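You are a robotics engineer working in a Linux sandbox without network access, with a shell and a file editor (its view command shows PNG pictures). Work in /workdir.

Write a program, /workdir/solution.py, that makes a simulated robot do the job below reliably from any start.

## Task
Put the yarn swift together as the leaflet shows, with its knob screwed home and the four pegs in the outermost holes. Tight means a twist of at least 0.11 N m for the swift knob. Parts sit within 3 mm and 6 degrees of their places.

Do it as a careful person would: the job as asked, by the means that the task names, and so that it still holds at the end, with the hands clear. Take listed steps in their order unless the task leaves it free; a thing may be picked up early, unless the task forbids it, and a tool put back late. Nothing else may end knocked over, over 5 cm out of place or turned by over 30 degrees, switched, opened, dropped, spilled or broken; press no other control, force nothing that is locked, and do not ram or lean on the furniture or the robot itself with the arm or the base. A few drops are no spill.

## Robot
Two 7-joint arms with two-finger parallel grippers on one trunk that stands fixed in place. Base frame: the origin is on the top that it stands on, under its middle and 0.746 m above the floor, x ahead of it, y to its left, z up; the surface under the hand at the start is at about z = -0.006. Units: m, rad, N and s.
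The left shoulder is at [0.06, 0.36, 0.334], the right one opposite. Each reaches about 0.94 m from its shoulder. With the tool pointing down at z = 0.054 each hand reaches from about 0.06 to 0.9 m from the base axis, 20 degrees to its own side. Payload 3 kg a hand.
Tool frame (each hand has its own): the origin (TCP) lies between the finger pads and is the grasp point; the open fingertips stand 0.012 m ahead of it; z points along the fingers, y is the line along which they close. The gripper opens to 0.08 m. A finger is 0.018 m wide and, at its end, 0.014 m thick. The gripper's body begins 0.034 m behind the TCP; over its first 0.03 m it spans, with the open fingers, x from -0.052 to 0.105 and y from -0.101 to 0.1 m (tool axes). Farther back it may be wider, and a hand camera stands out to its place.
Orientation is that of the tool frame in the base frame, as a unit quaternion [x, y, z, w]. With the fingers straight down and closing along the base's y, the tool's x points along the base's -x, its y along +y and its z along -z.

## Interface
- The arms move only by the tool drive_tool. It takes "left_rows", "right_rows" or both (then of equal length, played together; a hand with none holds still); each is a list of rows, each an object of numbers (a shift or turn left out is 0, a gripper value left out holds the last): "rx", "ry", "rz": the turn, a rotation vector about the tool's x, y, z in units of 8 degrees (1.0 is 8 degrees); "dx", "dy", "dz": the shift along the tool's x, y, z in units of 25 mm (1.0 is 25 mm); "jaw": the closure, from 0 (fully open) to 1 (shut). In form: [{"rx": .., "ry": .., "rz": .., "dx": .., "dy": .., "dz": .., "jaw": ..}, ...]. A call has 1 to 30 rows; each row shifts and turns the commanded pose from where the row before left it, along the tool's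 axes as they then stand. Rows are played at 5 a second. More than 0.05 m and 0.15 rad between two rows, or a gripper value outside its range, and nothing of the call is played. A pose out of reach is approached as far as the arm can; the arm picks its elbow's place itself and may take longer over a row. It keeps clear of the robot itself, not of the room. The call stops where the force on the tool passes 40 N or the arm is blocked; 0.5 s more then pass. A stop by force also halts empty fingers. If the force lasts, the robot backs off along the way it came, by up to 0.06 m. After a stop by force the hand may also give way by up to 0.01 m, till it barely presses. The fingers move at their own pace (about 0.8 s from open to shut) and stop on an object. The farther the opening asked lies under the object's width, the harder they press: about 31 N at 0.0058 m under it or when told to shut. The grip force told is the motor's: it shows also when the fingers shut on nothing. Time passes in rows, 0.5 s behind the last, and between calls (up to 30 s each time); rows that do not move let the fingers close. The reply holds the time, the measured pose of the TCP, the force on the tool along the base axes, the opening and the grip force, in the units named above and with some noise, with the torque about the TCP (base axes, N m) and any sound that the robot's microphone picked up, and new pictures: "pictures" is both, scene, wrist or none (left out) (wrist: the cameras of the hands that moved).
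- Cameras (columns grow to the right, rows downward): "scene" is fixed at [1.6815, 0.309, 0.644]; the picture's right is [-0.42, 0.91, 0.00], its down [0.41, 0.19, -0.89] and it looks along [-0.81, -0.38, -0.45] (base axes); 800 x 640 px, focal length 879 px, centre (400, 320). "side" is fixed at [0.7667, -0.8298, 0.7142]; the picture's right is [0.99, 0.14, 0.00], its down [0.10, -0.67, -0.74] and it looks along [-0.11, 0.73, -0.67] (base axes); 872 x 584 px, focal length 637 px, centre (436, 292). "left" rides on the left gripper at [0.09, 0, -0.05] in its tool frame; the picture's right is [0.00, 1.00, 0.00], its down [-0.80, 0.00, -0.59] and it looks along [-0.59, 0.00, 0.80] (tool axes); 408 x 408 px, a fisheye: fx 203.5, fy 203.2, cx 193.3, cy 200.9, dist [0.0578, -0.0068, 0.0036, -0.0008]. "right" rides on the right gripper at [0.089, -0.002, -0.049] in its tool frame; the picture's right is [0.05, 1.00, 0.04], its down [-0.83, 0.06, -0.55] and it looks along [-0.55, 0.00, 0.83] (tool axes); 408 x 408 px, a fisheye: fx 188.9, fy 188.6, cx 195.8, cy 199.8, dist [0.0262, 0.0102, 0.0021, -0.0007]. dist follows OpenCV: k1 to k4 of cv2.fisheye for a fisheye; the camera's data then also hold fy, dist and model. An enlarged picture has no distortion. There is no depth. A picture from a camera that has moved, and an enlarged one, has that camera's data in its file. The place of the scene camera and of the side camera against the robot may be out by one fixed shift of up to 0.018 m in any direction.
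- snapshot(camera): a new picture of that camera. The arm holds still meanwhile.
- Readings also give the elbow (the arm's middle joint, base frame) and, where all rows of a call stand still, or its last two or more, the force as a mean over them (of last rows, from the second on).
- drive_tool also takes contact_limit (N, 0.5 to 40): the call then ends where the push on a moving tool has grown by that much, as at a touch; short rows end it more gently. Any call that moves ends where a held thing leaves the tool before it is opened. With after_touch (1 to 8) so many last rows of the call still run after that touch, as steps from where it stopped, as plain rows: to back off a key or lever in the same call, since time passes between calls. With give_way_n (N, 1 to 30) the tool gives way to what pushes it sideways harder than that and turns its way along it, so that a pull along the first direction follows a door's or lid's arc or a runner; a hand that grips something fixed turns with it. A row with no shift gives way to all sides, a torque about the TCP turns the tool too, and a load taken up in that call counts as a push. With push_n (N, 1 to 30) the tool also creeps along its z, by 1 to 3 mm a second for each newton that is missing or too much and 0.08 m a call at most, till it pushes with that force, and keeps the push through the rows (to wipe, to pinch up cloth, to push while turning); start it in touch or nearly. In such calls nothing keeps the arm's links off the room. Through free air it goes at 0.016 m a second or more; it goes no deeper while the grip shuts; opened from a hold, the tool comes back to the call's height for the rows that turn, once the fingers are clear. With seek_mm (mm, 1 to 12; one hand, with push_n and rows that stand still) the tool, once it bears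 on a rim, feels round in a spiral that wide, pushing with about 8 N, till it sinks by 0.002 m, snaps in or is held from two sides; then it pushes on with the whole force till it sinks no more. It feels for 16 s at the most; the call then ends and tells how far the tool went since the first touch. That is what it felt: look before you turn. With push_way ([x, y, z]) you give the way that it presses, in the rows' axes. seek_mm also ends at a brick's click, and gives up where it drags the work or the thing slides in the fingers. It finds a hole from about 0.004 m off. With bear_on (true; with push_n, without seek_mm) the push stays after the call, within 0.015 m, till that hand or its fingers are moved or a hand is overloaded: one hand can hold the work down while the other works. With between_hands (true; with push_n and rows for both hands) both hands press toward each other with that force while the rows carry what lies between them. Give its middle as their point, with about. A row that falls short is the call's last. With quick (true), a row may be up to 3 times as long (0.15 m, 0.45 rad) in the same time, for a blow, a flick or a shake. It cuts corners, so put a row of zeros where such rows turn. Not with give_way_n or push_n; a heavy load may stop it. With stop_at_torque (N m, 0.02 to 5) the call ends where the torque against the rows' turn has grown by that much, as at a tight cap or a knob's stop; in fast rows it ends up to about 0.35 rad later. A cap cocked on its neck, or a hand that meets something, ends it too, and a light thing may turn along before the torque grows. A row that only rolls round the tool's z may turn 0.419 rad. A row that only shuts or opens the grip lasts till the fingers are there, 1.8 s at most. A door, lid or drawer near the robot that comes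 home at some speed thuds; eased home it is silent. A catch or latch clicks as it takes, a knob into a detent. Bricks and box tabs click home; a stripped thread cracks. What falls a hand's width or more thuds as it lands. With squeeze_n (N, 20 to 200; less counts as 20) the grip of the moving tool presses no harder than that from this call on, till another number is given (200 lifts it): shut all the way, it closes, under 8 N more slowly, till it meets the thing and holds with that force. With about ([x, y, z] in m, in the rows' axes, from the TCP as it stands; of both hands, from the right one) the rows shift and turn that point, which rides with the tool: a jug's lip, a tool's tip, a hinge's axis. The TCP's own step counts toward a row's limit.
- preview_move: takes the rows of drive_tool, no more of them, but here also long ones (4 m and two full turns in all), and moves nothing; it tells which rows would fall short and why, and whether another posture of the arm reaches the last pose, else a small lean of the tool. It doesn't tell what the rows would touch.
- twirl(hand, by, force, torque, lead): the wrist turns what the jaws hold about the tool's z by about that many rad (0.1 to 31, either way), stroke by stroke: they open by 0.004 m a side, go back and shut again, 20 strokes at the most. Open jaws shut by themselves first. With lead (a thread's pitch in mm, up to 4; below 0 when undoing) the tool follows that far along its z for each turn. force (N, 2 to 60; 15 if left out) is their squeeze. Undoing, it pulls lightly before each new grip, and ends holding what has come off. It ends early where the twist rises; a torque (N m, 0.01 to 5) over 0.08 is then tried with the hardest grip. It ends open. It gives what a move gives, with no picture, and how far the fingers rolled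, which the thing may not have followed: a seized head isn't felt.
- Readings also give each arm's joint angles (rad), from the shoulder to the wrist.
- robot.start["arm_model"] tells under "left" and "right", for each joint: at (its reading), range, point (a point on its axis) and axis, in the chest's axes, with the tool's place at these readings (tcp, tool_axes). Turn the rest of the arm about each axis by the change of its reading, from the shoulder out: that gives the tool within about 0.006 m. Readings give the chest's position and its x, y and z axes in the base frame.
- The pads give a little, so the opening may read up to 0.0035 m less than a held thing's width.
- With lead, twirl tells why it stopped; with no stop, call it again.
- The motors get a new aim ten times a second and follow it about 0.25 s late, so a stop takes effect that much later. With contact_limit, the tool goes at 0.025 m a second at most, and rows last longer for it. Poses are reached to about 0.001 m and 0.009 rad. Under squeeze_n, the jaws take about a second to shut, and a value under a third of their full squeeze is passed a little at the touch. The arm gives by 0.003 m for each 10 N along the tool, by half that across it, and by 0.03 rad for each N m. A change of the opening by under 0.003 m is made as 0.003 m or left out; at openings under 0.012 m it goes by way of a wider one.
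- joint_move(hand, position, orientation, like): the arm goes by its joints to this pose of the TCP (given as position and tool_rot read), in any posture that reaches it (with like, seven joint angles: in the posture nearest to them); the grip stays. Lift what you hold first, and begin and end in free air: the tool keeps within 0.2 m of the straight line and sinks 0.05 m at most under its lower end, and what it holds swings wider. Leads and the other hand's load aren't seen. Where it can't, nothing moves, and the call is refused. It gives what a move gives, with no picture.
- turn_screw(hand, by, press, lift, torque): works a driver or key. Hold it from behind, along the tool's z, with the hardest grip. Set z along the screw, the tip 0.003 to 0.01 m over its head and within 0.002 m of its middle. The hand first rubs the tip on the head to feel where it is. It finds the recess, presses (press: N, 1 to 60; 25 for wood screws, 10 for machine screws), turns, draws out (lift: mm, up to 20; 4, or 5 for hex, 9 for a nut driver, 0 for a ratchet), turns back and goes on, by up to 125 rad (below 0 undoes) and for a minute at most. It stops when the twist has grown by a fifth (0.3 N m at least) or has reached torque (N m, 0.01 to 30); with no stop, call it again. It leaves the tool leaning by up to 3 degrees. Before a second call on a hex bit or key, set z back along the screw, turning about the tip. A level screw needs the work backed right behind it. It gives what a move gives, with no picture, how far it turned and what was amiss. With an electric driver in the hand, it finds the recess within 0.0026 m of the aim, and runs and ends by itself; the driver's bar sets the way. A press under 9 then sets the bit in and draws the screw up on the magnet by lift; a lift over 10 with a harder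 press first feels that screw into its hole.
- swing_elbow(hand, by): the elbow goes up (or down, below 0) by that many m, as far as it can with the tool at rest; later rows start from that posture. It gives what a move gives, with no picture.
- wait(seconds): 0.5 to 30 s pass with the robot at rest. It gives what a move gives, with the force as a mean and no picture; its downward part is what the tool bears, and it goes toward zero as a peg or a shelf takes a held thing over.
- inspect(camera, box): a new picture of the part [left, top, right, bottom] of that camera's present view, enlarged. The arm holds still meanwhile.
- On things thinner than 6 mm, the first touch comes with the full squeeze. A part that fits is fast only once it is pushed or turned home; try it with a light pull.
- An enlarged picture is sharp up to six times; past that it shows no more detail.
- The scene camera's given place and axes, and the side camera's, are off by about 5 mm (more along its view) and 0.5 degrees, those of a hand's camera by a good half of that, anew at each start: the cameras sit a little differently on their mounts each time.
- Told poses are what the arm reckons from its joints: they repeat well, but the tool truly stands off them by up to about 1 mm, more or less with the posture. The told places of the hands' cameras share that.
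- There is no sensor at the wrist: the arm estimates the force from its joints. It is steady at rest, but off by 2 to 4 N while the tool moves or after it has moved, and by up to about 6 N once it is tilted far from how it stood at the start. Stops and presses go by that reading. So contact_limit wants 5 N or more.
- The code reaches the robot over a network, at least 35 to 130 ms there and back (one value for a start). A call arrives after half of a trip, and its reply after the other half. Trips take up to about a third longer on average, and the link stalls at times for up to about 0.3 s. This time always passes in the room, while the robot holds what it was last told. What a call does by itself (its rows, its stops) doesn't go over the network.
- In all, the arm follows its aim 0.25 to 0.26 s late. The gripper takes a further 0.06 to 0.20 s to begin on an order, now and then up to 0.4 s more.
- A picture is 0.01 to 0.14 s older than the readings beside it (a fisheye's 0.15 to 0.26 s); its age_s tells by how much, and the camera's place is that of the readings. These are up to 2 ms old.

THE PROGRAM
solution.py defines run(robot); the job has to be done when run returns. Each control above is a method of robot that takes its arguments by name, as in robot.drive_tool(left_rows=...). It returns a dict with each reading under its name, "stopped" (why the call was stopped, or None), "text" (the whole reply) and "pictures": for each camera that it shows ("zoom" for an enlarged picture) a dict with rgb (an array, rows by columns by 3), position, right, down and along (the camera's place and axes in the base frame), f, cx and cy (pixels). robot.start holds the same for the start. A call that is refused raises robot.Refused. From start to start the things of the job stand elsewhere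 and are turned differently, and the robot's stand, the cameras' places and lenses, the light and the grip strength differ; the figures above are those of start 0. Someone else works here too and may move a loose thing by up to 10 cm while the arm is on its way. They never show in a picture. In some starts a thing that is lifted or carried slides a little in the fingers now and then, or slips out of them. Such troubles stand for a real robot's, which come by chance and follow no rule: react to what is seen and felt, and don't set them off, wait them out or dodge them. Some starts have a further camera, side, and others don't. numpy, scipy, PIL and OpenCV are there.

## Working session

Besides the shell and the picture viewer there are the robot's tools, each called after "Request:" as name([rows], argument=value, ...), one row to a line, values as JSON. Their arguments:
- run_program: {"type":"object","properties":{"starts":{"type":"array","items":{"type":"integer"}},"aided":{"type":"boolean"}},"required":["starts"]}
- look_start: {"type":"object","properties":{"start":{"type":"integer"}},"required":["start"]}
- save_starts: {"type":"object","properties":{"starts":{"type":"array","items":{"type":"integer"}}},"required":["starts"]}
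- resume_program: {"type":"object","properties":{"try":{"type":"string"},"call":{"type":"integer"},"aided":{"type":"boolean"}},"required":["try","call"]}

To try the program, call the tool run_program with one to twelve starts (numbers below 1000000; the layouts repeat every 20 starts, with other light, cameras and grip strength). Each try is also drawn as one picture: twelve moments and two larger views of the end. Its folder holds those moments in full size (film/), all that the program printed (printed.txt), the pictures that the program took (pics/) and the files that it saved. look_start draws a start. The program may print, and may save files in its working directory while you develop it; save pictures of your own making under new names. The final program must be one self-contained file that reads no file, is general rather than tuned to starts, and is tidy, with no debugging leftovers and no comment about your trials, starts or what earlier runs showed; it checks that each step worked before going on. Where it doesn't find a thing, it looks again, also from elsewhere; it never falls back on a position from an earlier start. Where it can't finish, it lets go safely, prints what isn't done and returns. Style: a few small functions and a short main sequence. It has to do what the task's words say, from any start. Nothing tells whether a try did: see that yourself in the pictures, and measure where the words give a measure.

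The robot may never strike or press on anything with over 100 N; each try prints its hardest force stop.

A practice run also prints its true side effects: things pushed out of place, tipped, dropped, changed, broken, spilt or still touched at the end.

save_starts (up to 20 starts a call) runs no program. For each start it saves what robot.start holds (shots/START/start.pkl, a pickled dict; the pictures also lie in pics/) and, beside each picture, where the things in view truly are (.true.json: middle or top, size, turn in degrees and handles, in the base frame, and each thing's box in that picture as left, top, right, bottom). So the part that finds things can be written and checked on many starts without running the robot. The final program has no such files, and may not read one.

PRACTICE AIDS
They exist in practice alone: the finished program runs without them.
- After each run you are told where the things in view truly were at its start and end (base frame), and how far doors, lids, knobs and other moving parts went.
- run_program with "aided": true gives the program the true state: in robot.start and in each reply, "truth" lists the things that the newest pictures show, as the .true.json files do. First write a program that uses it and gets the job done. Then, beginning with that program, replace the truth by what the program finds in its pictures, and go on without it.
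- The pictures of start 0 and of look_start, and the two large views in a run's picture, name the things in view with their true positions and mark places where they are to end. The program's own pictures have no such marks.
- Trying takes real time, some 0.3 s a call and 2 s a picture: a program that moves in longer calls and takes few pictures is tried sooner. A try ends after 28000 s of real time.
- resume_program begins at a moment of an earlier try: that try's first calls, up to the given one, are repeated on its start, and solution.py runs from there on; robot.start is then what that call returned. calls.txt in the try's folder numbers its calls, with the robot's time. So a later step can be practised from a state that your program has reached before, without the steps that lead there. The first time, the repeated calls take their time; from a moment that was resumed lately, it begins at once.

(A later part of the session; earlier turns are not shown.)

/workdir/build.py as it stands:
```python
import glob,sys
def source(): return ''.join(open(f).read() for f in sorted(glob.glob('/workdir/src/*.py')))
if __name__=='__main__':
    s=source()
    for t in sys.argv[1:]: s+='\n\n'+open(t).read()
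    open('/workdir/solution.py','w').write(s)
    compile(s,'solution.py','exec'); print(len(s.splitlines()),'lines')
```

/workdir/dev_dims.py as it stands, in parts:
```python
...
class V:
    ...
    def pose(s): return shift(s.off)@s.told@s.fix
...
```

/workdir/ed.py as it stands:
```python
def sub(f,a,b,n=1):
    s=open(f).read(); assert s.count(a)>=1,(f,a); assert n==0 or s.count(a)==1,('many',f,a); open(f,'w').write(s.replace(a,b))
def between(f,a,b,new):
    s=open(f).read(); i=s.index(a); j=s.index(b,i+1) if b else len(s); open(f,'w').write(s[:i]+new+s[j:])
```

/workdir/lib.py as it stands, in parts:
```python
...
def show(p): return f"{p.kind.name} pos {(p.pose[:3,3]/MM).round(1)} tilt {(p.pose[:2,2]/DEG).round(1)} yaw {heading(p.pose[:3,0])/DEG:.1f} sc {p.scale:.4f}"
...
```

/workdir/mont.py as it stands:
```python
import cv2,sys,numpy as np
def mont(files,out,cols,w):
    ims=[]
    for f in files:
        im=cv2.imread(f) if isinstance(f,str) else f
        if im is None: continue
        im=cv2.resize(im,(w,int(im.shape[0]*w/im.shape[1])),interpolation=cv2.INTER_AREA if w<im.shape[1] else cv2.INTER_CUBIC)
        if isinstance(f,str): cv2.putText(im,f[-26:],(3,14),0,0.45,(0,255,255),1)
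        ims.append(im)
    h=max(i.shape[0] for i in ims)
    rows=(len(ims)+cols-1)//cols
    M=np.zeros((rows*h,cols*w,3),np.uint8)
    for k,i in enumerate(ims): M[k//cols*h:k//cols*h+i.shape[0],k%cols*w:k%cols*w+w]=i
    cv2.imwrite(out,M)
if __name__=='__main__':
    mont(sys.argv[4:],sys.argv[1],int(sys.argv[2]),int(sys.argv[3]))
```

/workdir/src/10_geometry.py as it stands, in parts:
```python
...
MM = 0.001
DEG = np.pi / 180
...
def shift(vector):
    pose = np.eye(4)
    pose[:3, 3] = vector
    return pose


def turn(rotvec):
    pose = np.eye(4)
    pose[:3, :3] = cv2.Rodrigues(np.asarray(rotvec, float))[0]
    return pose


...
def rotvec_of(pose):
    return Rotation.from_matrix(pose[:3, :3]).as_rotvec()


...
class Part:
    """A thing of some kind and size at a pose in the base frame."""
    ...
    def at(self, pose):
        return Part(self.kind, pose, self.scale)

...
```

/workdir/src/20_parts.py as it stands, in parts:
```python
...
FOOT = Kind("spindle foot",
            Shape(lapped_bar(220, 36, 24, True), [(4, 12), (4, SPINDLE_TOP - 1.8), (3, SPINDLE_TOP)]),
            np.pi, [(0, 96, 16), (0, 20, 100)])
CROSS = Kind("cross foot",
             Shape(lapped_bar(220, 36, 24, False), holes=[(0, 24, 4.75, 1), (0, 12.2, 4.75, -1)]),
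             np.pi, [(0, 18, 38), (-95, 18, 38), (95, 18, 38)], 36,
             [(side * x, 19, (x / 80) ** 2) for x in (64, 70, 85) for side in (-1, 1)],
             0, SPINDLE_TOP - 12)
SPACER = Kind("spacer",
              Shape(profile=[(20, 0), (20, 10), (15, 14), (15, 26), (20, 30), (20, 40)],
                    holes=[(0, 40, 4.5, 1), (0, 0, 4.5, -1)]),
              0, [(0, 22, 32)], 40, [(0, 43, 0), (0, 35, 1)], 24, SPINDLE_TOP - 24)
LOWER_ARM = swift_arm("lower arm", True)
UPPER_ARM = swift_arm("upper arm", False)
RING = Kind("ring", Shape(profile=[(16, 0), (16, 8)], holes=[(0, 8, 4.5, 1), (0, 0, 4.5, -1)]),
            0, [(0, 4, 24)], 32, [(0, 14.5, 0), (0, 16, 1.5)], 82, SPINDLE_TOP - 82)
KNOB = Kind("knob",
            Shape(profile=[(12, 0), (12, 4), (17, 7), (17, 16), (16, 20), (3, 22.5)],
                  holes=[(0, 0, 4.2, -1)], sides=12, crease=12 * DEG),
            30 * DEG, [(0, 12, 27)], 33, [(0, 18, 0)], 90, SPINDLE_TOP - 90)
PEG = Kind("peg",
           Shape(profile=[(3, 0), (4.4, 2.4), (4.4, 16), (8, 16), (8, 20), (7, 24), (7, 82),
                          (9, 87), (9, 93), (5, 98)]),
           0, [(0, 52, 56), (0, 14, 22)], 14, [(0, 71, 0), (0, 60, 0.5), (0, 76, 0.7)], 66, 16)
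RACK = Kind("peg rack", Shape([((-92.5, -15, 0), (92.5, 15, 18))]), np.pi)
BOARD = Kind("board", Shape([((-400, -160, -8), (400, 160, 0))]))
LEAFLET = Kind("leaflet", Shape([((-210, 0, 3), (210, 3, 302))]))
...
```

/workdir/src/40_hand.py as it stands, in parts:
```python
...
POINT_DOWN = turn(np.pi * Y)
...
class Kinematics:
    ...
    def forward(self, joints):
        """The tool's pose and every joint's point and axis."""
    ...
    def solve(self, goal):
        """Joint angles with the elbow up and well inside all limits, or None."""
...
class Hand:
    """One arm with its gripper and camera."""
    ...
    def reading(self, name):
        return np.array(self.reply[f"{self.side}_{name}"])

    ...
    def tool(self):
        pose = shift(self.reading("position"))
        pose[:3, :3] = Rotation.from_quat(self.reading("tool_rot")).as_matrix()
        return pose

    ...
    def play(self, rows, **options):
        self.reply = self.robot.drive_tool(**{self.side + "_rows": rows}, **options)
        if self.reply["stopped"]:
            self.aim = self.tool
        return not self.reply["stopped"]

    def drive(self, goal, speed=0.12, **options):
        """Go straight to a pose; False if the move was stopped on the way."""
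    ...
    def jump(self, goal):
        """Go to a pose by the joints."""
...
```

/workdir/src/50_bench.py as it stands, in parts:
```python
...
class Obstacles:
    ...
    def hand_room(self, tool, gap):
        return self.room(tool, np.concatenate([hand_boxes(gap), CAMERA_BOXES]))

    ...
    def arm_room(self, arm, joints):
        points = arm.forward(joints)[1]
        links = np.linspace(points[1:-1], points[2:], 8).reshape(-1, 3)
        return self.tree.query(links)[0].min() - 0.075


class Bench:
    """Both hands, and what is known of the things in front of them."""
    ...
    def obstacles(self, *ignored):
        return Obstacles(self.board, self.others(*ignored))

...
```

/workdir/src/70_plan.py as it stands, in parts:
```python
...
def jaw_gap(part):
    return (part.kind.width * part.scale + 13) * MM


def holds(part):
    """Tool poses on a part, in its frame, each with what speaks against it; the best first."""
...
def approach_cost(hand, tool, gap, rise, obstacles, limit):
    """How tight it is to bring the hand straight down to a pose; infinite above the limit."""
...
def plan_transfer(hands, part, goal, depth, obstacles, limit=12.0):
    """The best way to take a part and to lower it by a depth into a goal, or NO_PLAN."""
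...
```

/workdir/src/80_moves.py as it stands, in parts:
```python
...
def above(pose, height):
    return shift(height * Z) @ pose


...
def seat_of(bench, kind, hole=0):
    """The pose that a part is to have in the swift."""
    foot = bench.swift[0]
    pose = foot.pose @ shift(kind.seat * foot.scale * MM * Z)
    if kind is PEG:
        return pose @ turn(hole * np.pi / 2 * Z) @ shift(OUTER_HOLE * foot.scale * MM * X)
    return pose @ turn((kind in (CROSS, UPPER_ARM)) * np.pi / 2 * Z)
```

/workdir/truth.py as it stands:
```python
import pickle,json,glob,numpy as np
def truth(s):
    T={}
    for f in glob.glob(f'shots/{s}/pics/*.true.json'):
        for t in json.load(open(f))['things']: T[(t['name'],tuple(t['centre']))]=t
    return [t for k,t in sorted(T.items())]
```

```bash
cd /workdir && python - <<'EOF'
from ed import *
between('src/40_hand.py','    def drive(self','    def jump(self','''    def drive(self, goal, speed=0.12, **options):
        """Go straight to a pose; False if the move was stopped on the way."""
        way = inv(self.aim) @ goal
        count = int(max(norm(way[:3, 3]) * 5 / speed, norm(rotvec_of(way)) / 0.1)) + 1
        rows = []
        for remaining in range(count, 0, -1):
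            way = inv(self.aim) @ goal
            step = (way[:3, 3] / remaining / MM).round(1)
            twist = (rotvec_of(way) / remaining / DEG).round(1)
            rows.append(dict(zip(("dx", "dy", "dz", "rx", "ry", "rz"), np.r_[step / 25, twist / 8].tolist())))
            self.aim = self.aim @ shift(step * MM) @ turn(twist * DEG)
        if not all(self.play(rows[i:i + 30], **options) for i in range(0, count, 30)):
            return False
        if norm(self.tool[:3, 3] - goal[:3, 3]) > 5 * MM:
            self.aim = self.tool
            return False
        return True

''')
EOF
cat > tail_land.py <<'EOF'
np.set_printoptions(suppress=True,linewidth=200)
def run(robot):
    h=Hand(robot,'right')
    h.drive(shift((0.40-h.aim[2,3])*Z)@h.aim)
    g=shift([0.6,-0.2,0.36])@turn(-36*DEG*Z)@turn(15*DEG*Y)@POINT_DOWN
    def rep(tag,goal):
        print(tag,((h.tool[:3,3]-goal[:3,3])/MM).round(2),(rotvec_of(h.tool@inv(goal))/DEG).round(2),h.reading('wrist_force'))
    h.jump(g); rep('jump',g)
    for k,unit_,vals in (('rz',8,(0.02,0.04,0.06,0.09,0.14,0.26)),('rx',8,(0.04,0.06,0.14)),('dy',25,(0.04,0.06,0.14,0.16,0.26))):
      for v in vals:
        h.jump(g); t=h.tool; h.play([{k:v/unit_}]*30); d=inv(t)@h.tool
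        print(k,v,(d[:3,3]/MM/30).round(3),(rotvec_of(d)/DEG/30).round(3))
    h.jump(g)
    for rnd in range(2):
        for i in range(1,13):
            q=above(g,-0.005*i)@turn(i*0.37*DEG*Z); h.drive(q,0.01,**({'contact_limit':7} if rnd else {})); rep(f'down {i}',q)
        h.drive(g); rep('up',g)
    print('\n'*3000)
EOF
python build.py tail_land.py
cat > t12.py <<'EOF'
from lib import *
L=pickle.load(open('layouts.pkl','rb'))
K={k.name:k for k in (FOOT,CROSS,SPACER,LOWER_ARM,UPPER_ARM,RING,KNOB,PEG,RACK,BOARD,LEAFLET)}
class R: pass
def bench_of(s):
    r=R(); r.start=pickle.load(open(f'shots/{s}/start.pkl','rb')); b=Bench(r)
    P=[Part(K[n],p,sc) for n,p,sc in L[s]]; b.board=P[0]; b.things=P[1:]; b.swift=[p for p in P if p.kind is FOOT]; return b
if __name__=='__main__':
  for s in map(int,sys.argv[1:]):
    b=bench_of(s); out=[]; t=time.time()
    for k in (CROSS,SPACER,LOWER_ARM,UPPER_ARM,RING,KNOB):
        ps=[p for p in b.things if p.kind is k]
        if not ps: out.append(k.name+' missing'); continue
        p=ps[0]; plan=plan_transfer(b.hands,p,seat_of(b,k),k.entry*MM,b.obstacles(p))
        out.append(f'{k.name[:5]} NONE' if plan.hand is None else f'{k.name[:5]} {plan.hand.side[0]} {plan.cost:.1f} {(plan.grip[[0,2],3]/MM).round()} {np.arccos(-plan.grip[2,2])/DEG:.0f}')
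        p.pose=seat_of(b,k); b.swift.append(p)
    for hole in (3,2,0,1):
        plan,p=min(((plan_transfer(b.hands,p,seat_of(b,PEG,hole),0.016,b.obstacles(p)),p) for p in b.things if p.kind is PEG and p not in b.swift),key=lambda x:x[0].cost)
        out.append(f'p{hole} NONE' if plan.hand is None else f'p{hole} {plan.hand.side[0]} {plan.cost:.1f} {np.arccos(-plan.grip[2,2])/DEG:.0f}')
        p.pose=seat_of(b,PEG,hole); b.swift.append(p)
    print(s,' | '.join(out),round(time.time()-t))
EOF
python t12.py 16 0 1
```

```text
1091 lines
16 cross r 2.7 [-67.  18.] 15 | space NONE | lower NONE | upper NONE | ring r 4.9 [ 0. 15.] 15 | knob NONE | p3 r 1.4 15 | p2 l 1.2 15 | p0 l 1.1 0 | p1 l 0.9 0 11
0 cross r 2.7 [68. 18.] 15 | space NONE | lower NONE | upper NONE | ring NONE | knob NONE | p3 r 1.4 15 | p2 l 1.0 0 | p0 l 1.3 15 | p1 l 0.9 0 8
1 cross r 2.6 [84. 19.] 15 | space NONE | lower r 1.4 [49. 15.] 0 | upper NONE | ring r 2.8 [ 0. 14.] 0 | knob NONE | p3 r 1.6 15 | p2 r 1.3 15 | p0 l 1.1 15 | p1 l 0.9 0 8
```

Request:
run_program(starts=[16], aided=true)

```text
start 16: the program ran to its end; ended at 138 s after 57 calls; force stops 0; side effects: none; picture: runs/014_start16/film.png
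truly, at the start (base frame, m): cross foot middle [0.458, -0.211, 0.013], turned 97.0 degrees; turned spacer middle [0.42, -0.449, 0.021], turned -137.0 degrees; swift arm middle [0.66, -0.298, 0.01], turned -148.0 degrees; swift arm middle [0.845, -0.06, 0.01], turned 49.0 degrees; nylon ring middle [0.428, -0.366, 0.006], turned -58.0 degrees; skein peg middle [0.68, 0.06, 0.05], turned 140.0 degrees; skein peg middle [0.684, 0.104, 0.048], turned -96.0 degrees; skein peg middle [0.731, 0.129, 0.05], turned 50.0 degrees; skein peg middle [0.756, 0.164, 0.05], turned 54.0 degrees; swift knob middle [0.816, -0.16, 0.013], turned 131.0 degrees; spindle foot middle [0.629, -0.138, 0.05], turned 54.0 degrees; green project board middle [0.656, -0.158, 0.007], turned 54.0 degrees; yarn swift leaflet middle [0.306, 0.004, 0.127], turned 56.0 degrees
truly, at the end (base frame, m): cross foot middle [0.458, -0.211, 0.013], turned 97.0 degrees; turned spacer middle [0.42, -0.449, 0.021], turned -137.0 degrees; swift arm middle [0.66, -0.298, 0.01], turned -148.0 degrees; swift arm middle [0.845, -0.06, 0.01], turned 49.0 degrees; nylon ring middle [0.428, -0.366, 0.006], turned -58.0 degrees; skein peg middle [0.68, 0.06, 0.05], turned 140.0 degrees; skein peg middle [0.684, 0.104, 0.048], turned -96.0 degrees; skein peg middle [0.731, 0.129, 0.05], turned 50.0 degrees; skein peg middle [0.756, 0.164, 0.05], turned 54.0 degrees; swift knob middle [0.816, -0.16, 0.013], turned 131.0 degrees; spindle foot middle [0.629, -0.138, 0.05], turned 54.0 degrees; green project board middle [0.656, -0.158, 0.007], turned 54.0 degrees; yarn swift leaflet middle [0.306, 0.004, 0.127], turned 56.0 degrees
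```

```bash
cd /workdir && grep . runs/014_start16/printed.txt | cut -c1-400
```

```text
jump [ 0.   0.8 -0.1] [-0.07 -0.11  0.04] [-2.2  0.  -0.1]
rz 0.02 [-0.002 -0.003 -0.001] [-0.006  0.002  0.016]
rz 0.04 [ 0.002 -0.002  0.004] [-0.008  0.001  0.035]
rz 0.06 [-0.002 -0.     0.006] [ 0.005 -0.008  0.065]
rz 0.09 [0.001 0.003 0.004] [-0.002  0.001  0.081]
rz 0.14 [0.    0.003 0.007] [ 0.015 -0.007  0.148]
rz 0.26 [-0.003 -0.003  0.003] [-0.002  0.007  0.25 ]
rx 0.04 [-0.008  0.003 -0.009] [ 0.031  0.006 -0.004]
rx 0.06 [0.002 0.015 0.001] [ 0.048 -0.003 -0.006]
rx 0.14 [ 0.035 -0.    -0.022] [ 0.135  0.001 -0.01 ]
dy 0.04 [0.006 0.003 0.002] [-0.  0.  0.]
dy 0.06 [0.006 0.094 0.005] [-0.  0.  0.]
dy 0.14 [ 0.007  0.079 -0.008] [-0.  0.  0.]
dy 0.16 [-0.021  0.19  -0.009] [-0.  0.  0.]
dy 0.26 [-0.011  0.296 -0.02 ] [-0.  0.  0.]
down 1 [ 0.2  0.1 -0.3] [ 0.14 -0.09  0.28] [0.  3.  0.1]
down 2 [0.4 0.1 0.2] [ 0.27 -0.14  0.12] [-3.1  1.2  1. ]
down 3 [0.  0.2 0. ] [ 0.35 -0.3  -0.11] [-0.5 -0.6 -1.7]
down 4 [ 0.  -0.1 -0.4] [-0.07  0.06 -0.03] [-1.3  0.8  0.2]
down 5 [ 0.1 -0.2  0.3] [ 0.06  0.02 -0.2 ] [-1.1  1.6  0. ]
down 6 [ 0.3 -0.1 -0.1] [ 0.03 -0.    0.18] [-0.4 -0.3  0.1]
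down 7 [-0.3 -0.3 -0.2] [ 0.17 -0.06  0.05] [-0.8 -0.9 -0.2]
down 8 [ 0.2 -0.1 -0.3] [ 0.09  0.32 -0.05] [-1.3 -1.1 -0.9]
down 9 [0.3 0.  0. ] [0.17 0.27 0.3 ] [-0.3 -1.4  0.5]
down 10 [ 0.4 -0.3  0.1] [-0.25  0.04  0.12] [-0.4  1.9  1.1]
down 11 [ 0.6 -0.3 -0.2] [-0.01 -0.05 -0.06] [-0.7  0.4  0.4]
down 12 [-0.2 -0.4  0.1] [-0.04 -0.07  0.32] [-0.4  1.4 -0.1]
up [-0.5 -0.7 -0.2] [-0.07 -0.11  0.04] [-2.1  0.5  0.3]
down 1 [ 0.1 -0.3 -0.2] [ 0.05 -0.17 -0.19] [-1.4  1.   1.1]
down 2 [ 0.3 -0.3 -0.2] [ 0.12 -0.22  0.17] [0.5 0.4 1.1]
down 3 [ 0.3 -0.1 -0.1] [0.08 0.27 0.07] [-1.9  0.   0.7]
down 4 [ 0.1 -0.2 -0.1] [ 0.17  0.12 -0.2 ] [-0.6 -0.1 -0.4]
down 5 [ 0.3 -0.3 -0.2] [0.15 0.09 0.28] [-1.2  0.6  3.6]
down 6 [ 0.4 -0.1 -0.2] [-0.23 -0.03  0.09] [-2.1  0.8 -0.1]
down 7 [ 0.1  0.  -0.3] [-0.21 -0.05 -0.02] [-0.1  2.3  0.7]
down 8 [ 0.4 -0.2 -0.7] [-0.11 -0.21 -0.18] [-0.7  0.6  1.3]
down 9 [0.4 0.  0.1] [ 0.11 -0.2   0.17] [0.5 1.3 0.2]
down 10 [ 0.2 -0.2  0.1] [ 0.1  -0.33  0.05] [-1.7  0.5 -0.6]
down 11 [-0.1 -0.2 -0.2] [ 0.07  0.16 -0.05] [-1.6 -0.5 -0.7]
down 12 [-0.1 -0.3 -0.7] [0.14 0.11 0.31] [ 0.3 -0.4  0.8]
up [-0.1 -0.3  0. ] [-0.06 -0.36 -0.2 ] [ 0.8  1.4 -1.4]
```

```bash
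cd /workdir && cat > t13.py <<'EOF'
from t12 import *
b=bench_of(16)
for k in (CROSS,SPACER,LOWER_ARM,UPPER_ARM,RING,KNOB):
    p=[p for p in b.things if p.kind is k][0]; ob=b.obstacles(p); H=holds(p); print(k.name,len(H),show(p))
    for c,h in H[:4]:
        for nm,q in (('take',p),('put',p.at(seat_of(b,k)))):
            r=[]
            for a in np.arange(0,2*np.pi-1e-6,max(k.period,np.pi/2)):
                t=q.pose@turn(a*Z)@h; r.append((round(ob.hand_room(t,jaw_gap(p))/MM,1),b.hands[0].arm.solve(t) is not None))
            print('  ',nm,round(c,2),(h[:3,3]/MM).round(),round(np.arccos(-h[2,2])/DEG),[(float(a),b_) for a,b_ in r])
    p.pose=seat_of(b,k)
print(show(b.board),show(b.swift[0]))
EOF
python t13.py
```

```text
cross foot 32 cross foot pos [ 456.7 -212.3    0.9] tilt [-0.3  0.1] yaw 97.2 sc 0.9525
   take 0.64 [-61.   0.  18.] 0 [(35.0, True), (39.6, True)]
   put 0.64 [-61.   0.  18.] 0 [(8.7, True), (5.2, True)]
   take 0.64 [61.  0. 18.] 0 [(42.1, True), (35.0, True)]
   put 0.64 [61.  0. 18.] 0 [(0.0, True), (0.0, True)]
   take 0.77 [-67.   0.  18.] 0 [(36.8, True), (36.2, True)]
   put 0.77 [-67.   0.  18.] 0 [(14.4, True), (10.9, True)]
   take 0.77 [67.  0. 18.] 0 [(39.8, True), (36.8, True)]
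   put 0.77 [67.  0. 18.] 0 [(0.0, True), (0.0, True)]
spacer 18 spacer pos [ 418.6 -449.4    0.7] tilt [ 0.9 -0.1] yaw 53.8 sc 0.9525
   take 0.0 [ 0.  0. 41.] 0 [(52.4, True), (37.8, True), (52.4, True), (37.8, True)]
   put 0.0 [ 0.  0. 41.] 0 [(3.3, True), (3.3, True), (3.3, False), (3.3, True)]
   take 0.25 [ 0.  0. 41.] 15 [(51.3, True), (37.9, True), (29.1, False), (38.7, False)]
   put 0.25 [ 0.  0. 41.] 15 [(3.5, True), (4.3, True), (3.5, True), (3.5, True)]
   take 0.25 [ 0.  0. 41.] 15 [(54.8, True), (38.7, False), (51.3, True), (37.9, True)]
   put 0.25 [ 0.  0. 41.] 15 [(3.5, True), (3.5, True), (3.5, False), (4.3, True)]
   take 1.0 [ 0.  0. 41.] 30 [(51.4, True), (39.3, True), (9.0, True), (40.7, True)]
   put 1.0 [ 0.  0. 41.] 30 [(5.8, True), (7.4, True), (5.8, True), (5.8, True)]
lower arm 43 lower arm pos [ 659.5 -299.3   -0.6] tilt [-0.3  0.7] yaw -147.9 sc 0.9525
   take 0.16 [-30.   0.  15.] 0 [(0.0, True), (0.0, True)]
   put 0.16 [-30.   0.  15.] 0 [(11.2, True), (11.2, False)]
   take 0.16 [30.  0. 15.] 0 [(0.0, True), (0.0, True)]
   put 0.16 [30.  0. 15.] 0 [(11.2, True), (11.2, False)]
   take 0.39 [-48.   0.  15.] 0 [(0.0, True), (0.0, True)]
   put 0.39 [-48.   0.  15.] 0 [(22.2, True), (22.2, False)]
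   take 0.39 [48.  0. 15.] 0 [(0.0, False), (0.0, True)]
   put 0.39 [48.  0. 15.] 0 [(23.4, True), (23.4, False)]
upper arm 42 upper arm pos [846.6 -61.6  -1.8] tilt [-0.5  0.2] yaw -130.8 sc 0.9525
   take 0.16 [-30.   0.  15.] 0 [(0.0, False), (0.0, False)]
   put 0.16 [-30.   0.  15.] 0 [(7.1, True), (7.1, True)]
   take 0.16 [30.  0. 15.] 0 [(0.0, False), (0.0, False)]
   put 0.16 [30.  0. 15.] 0 [(7.1, True), (7.1, True)]
   take 0.39 [-48.   0.  15.] 0 [(0.0, False), (0.0, False)]
   put 0.39 [-48.   0.  15.] 0 [(22.2, True), (22.2, True)]
   take 0.39 [48.  0. 15.] 0 [(0.0, False), (0.0, False)]
   put 0.39 [48.  0. 15.] 0 [(22.9, True), (22.9, True)]
ring 18 ring pos [ 427.4 -367.3    2.1] tilt [-4.3  1.4] yaw 53.8 sc 0.9525
   take 0.0 [ 0.  0. 14.] 0 [(0.0, False), (0.0, False), (0.0, False), (0.0, False)]
   put 0.0 [ 0.  0. 14.] 0 [(1.9, True), (1.9, True), (1.9, False), (1.9, True)]
   take 0.25 [ 0.  0. 14.] 15 [(0.0, True), (0.0, True), (0.0, True), (0.0, True)]
   put 0.25 [ 0.  0. 14.] 15 [(0.2, True), (0.2, True), (0.2, True), (0.2, True)]
   take 0.25 [ 0.  0. 14.] 15 [(0.0, True), (0.0, True), (0.0, True), (0.0, True)]
   put 0.25 [ 0.  0. 14.] 15 [(0.2, True), (0.2, True), (0.2, False), (0.2, True)]
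   take 1.0 [ 0.  0. 14.] 30 [(0.0, True), (0.0, True), (0.0, True), (0.0, True)]
   put 1.0 [ 0.  0. 14.] 30 [(0.0, True), (0.0, True), (0.0, True), (0.0, True)]
knob 9 knob pos [ 817.9 -162.1   -3.4] tilt [0.6 0.1] yaw 59.5 sc 0.9525
   take 0.0 [ 0.  0. 17.] 0 [(0.0, True), (0.0, True), (0.0, False), (0.0, True)]
   put 0.0 [ 0.  0. 17.] 0 [(10.5, True), (10.5, True), (10.5, False), (10.5, True)]
   take 0.25 [ 0.  0. 17.] 15 [(0.0, True), (0.0, False), (0.0, False), (0.0, True)]
   put 0.25 [ 0.  0. 17.] 15 [(9.7, True), (9.8, True), (9.7, True), (9.7, True)]
   take 0.25 [ 0.  0. 17.] 15 [(0.0, False), (0.0, True), (0.0, False), (0.0, False)]
   put 0.25 [ 0.  0. 17.] 15 [(9.7, True), (9.7, True), (9.7, False), (9.8, True)]
   take 1.0 [ 0.  0. 17.] 30 [(0.0, True), (0.0, False), (0.0, False), (0.0, True)]
   put 1.0 [ 0.  0. 17.] 30 [(0.0, True), (0.0, True), (0.0, True), (0.0, True)]
board pos [ 653.3 -160.1    1.7] tilt [0. 0.] yaw 53.8 sc 0.9525 spindle foot pos [ 628.9 -139.1   -0.6] tilt [-0.1  0. ] yaw 53.8 sc 0.9525
```

```bash
cd /workdir && cat > t13.py <<'EOF'
from t12 import *
b=bench_of(16); k=SPACER
p=[p for p in b.things if p.kind is k][0]; ob=b.obstacles(p); H=holds(p); h=H[0][1]; hand=b.hands[0]
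for nm,q,rise in (('take',p,0.07),('put',p.at(seat_of(b,k)),0.11)):
    t=q.pose@h
    print([round(ob.hand_room(above(t,z),jaw_gap(p))/MM,1) for z in np.linspace(0,rise,4)],ob.arm_room(hand.arm,hand.arm.solve(t)),approach_cost(hand,t,jaw_gap(p),rise,ob,12))
    print(hand.arm.forward(hand.arm.solve(t))[1].round(3),t[:3,3])
EOF
python t13.py
```

```text
[np.float64(52.4), np.float64(60.0), np.float64(60.0), np.float64(60.0)] 0.0753854033443339 1.4869643977270093
[[ 0.06  -0.36   0.334]
 [ 0.06  -0.36   0.334]
 [ 0.134 -0.378  0.641]
 [ 0.212 -0.398  0.621]
 [ 0.337 -0.429  0.25 ]
 [ 0.337 -0.429  0.25 ]
 [ 0.421 -0.45   0.142]] [ 0.41923867 -0.44945559  0.04169559]
[np.float64(3.3), np.float64(21.7), np.float64(36.9), np.float64(60.0)] -0.006608023826070675 inf
[[ 0.06  -0.36   0.334]
 [ 0.06  -0.36   0.334]
 [ 0.225 -0.296  0.596]
 [ 0.289 -0.271  0.549]
 [ 0.546 -0.171  0.27 ]
 [ 0.546 -0.171  0.27 ]
 [ 0.629 -0.139  0.163]] [ 0.62875339 -0.1390554   0.06318628]
```

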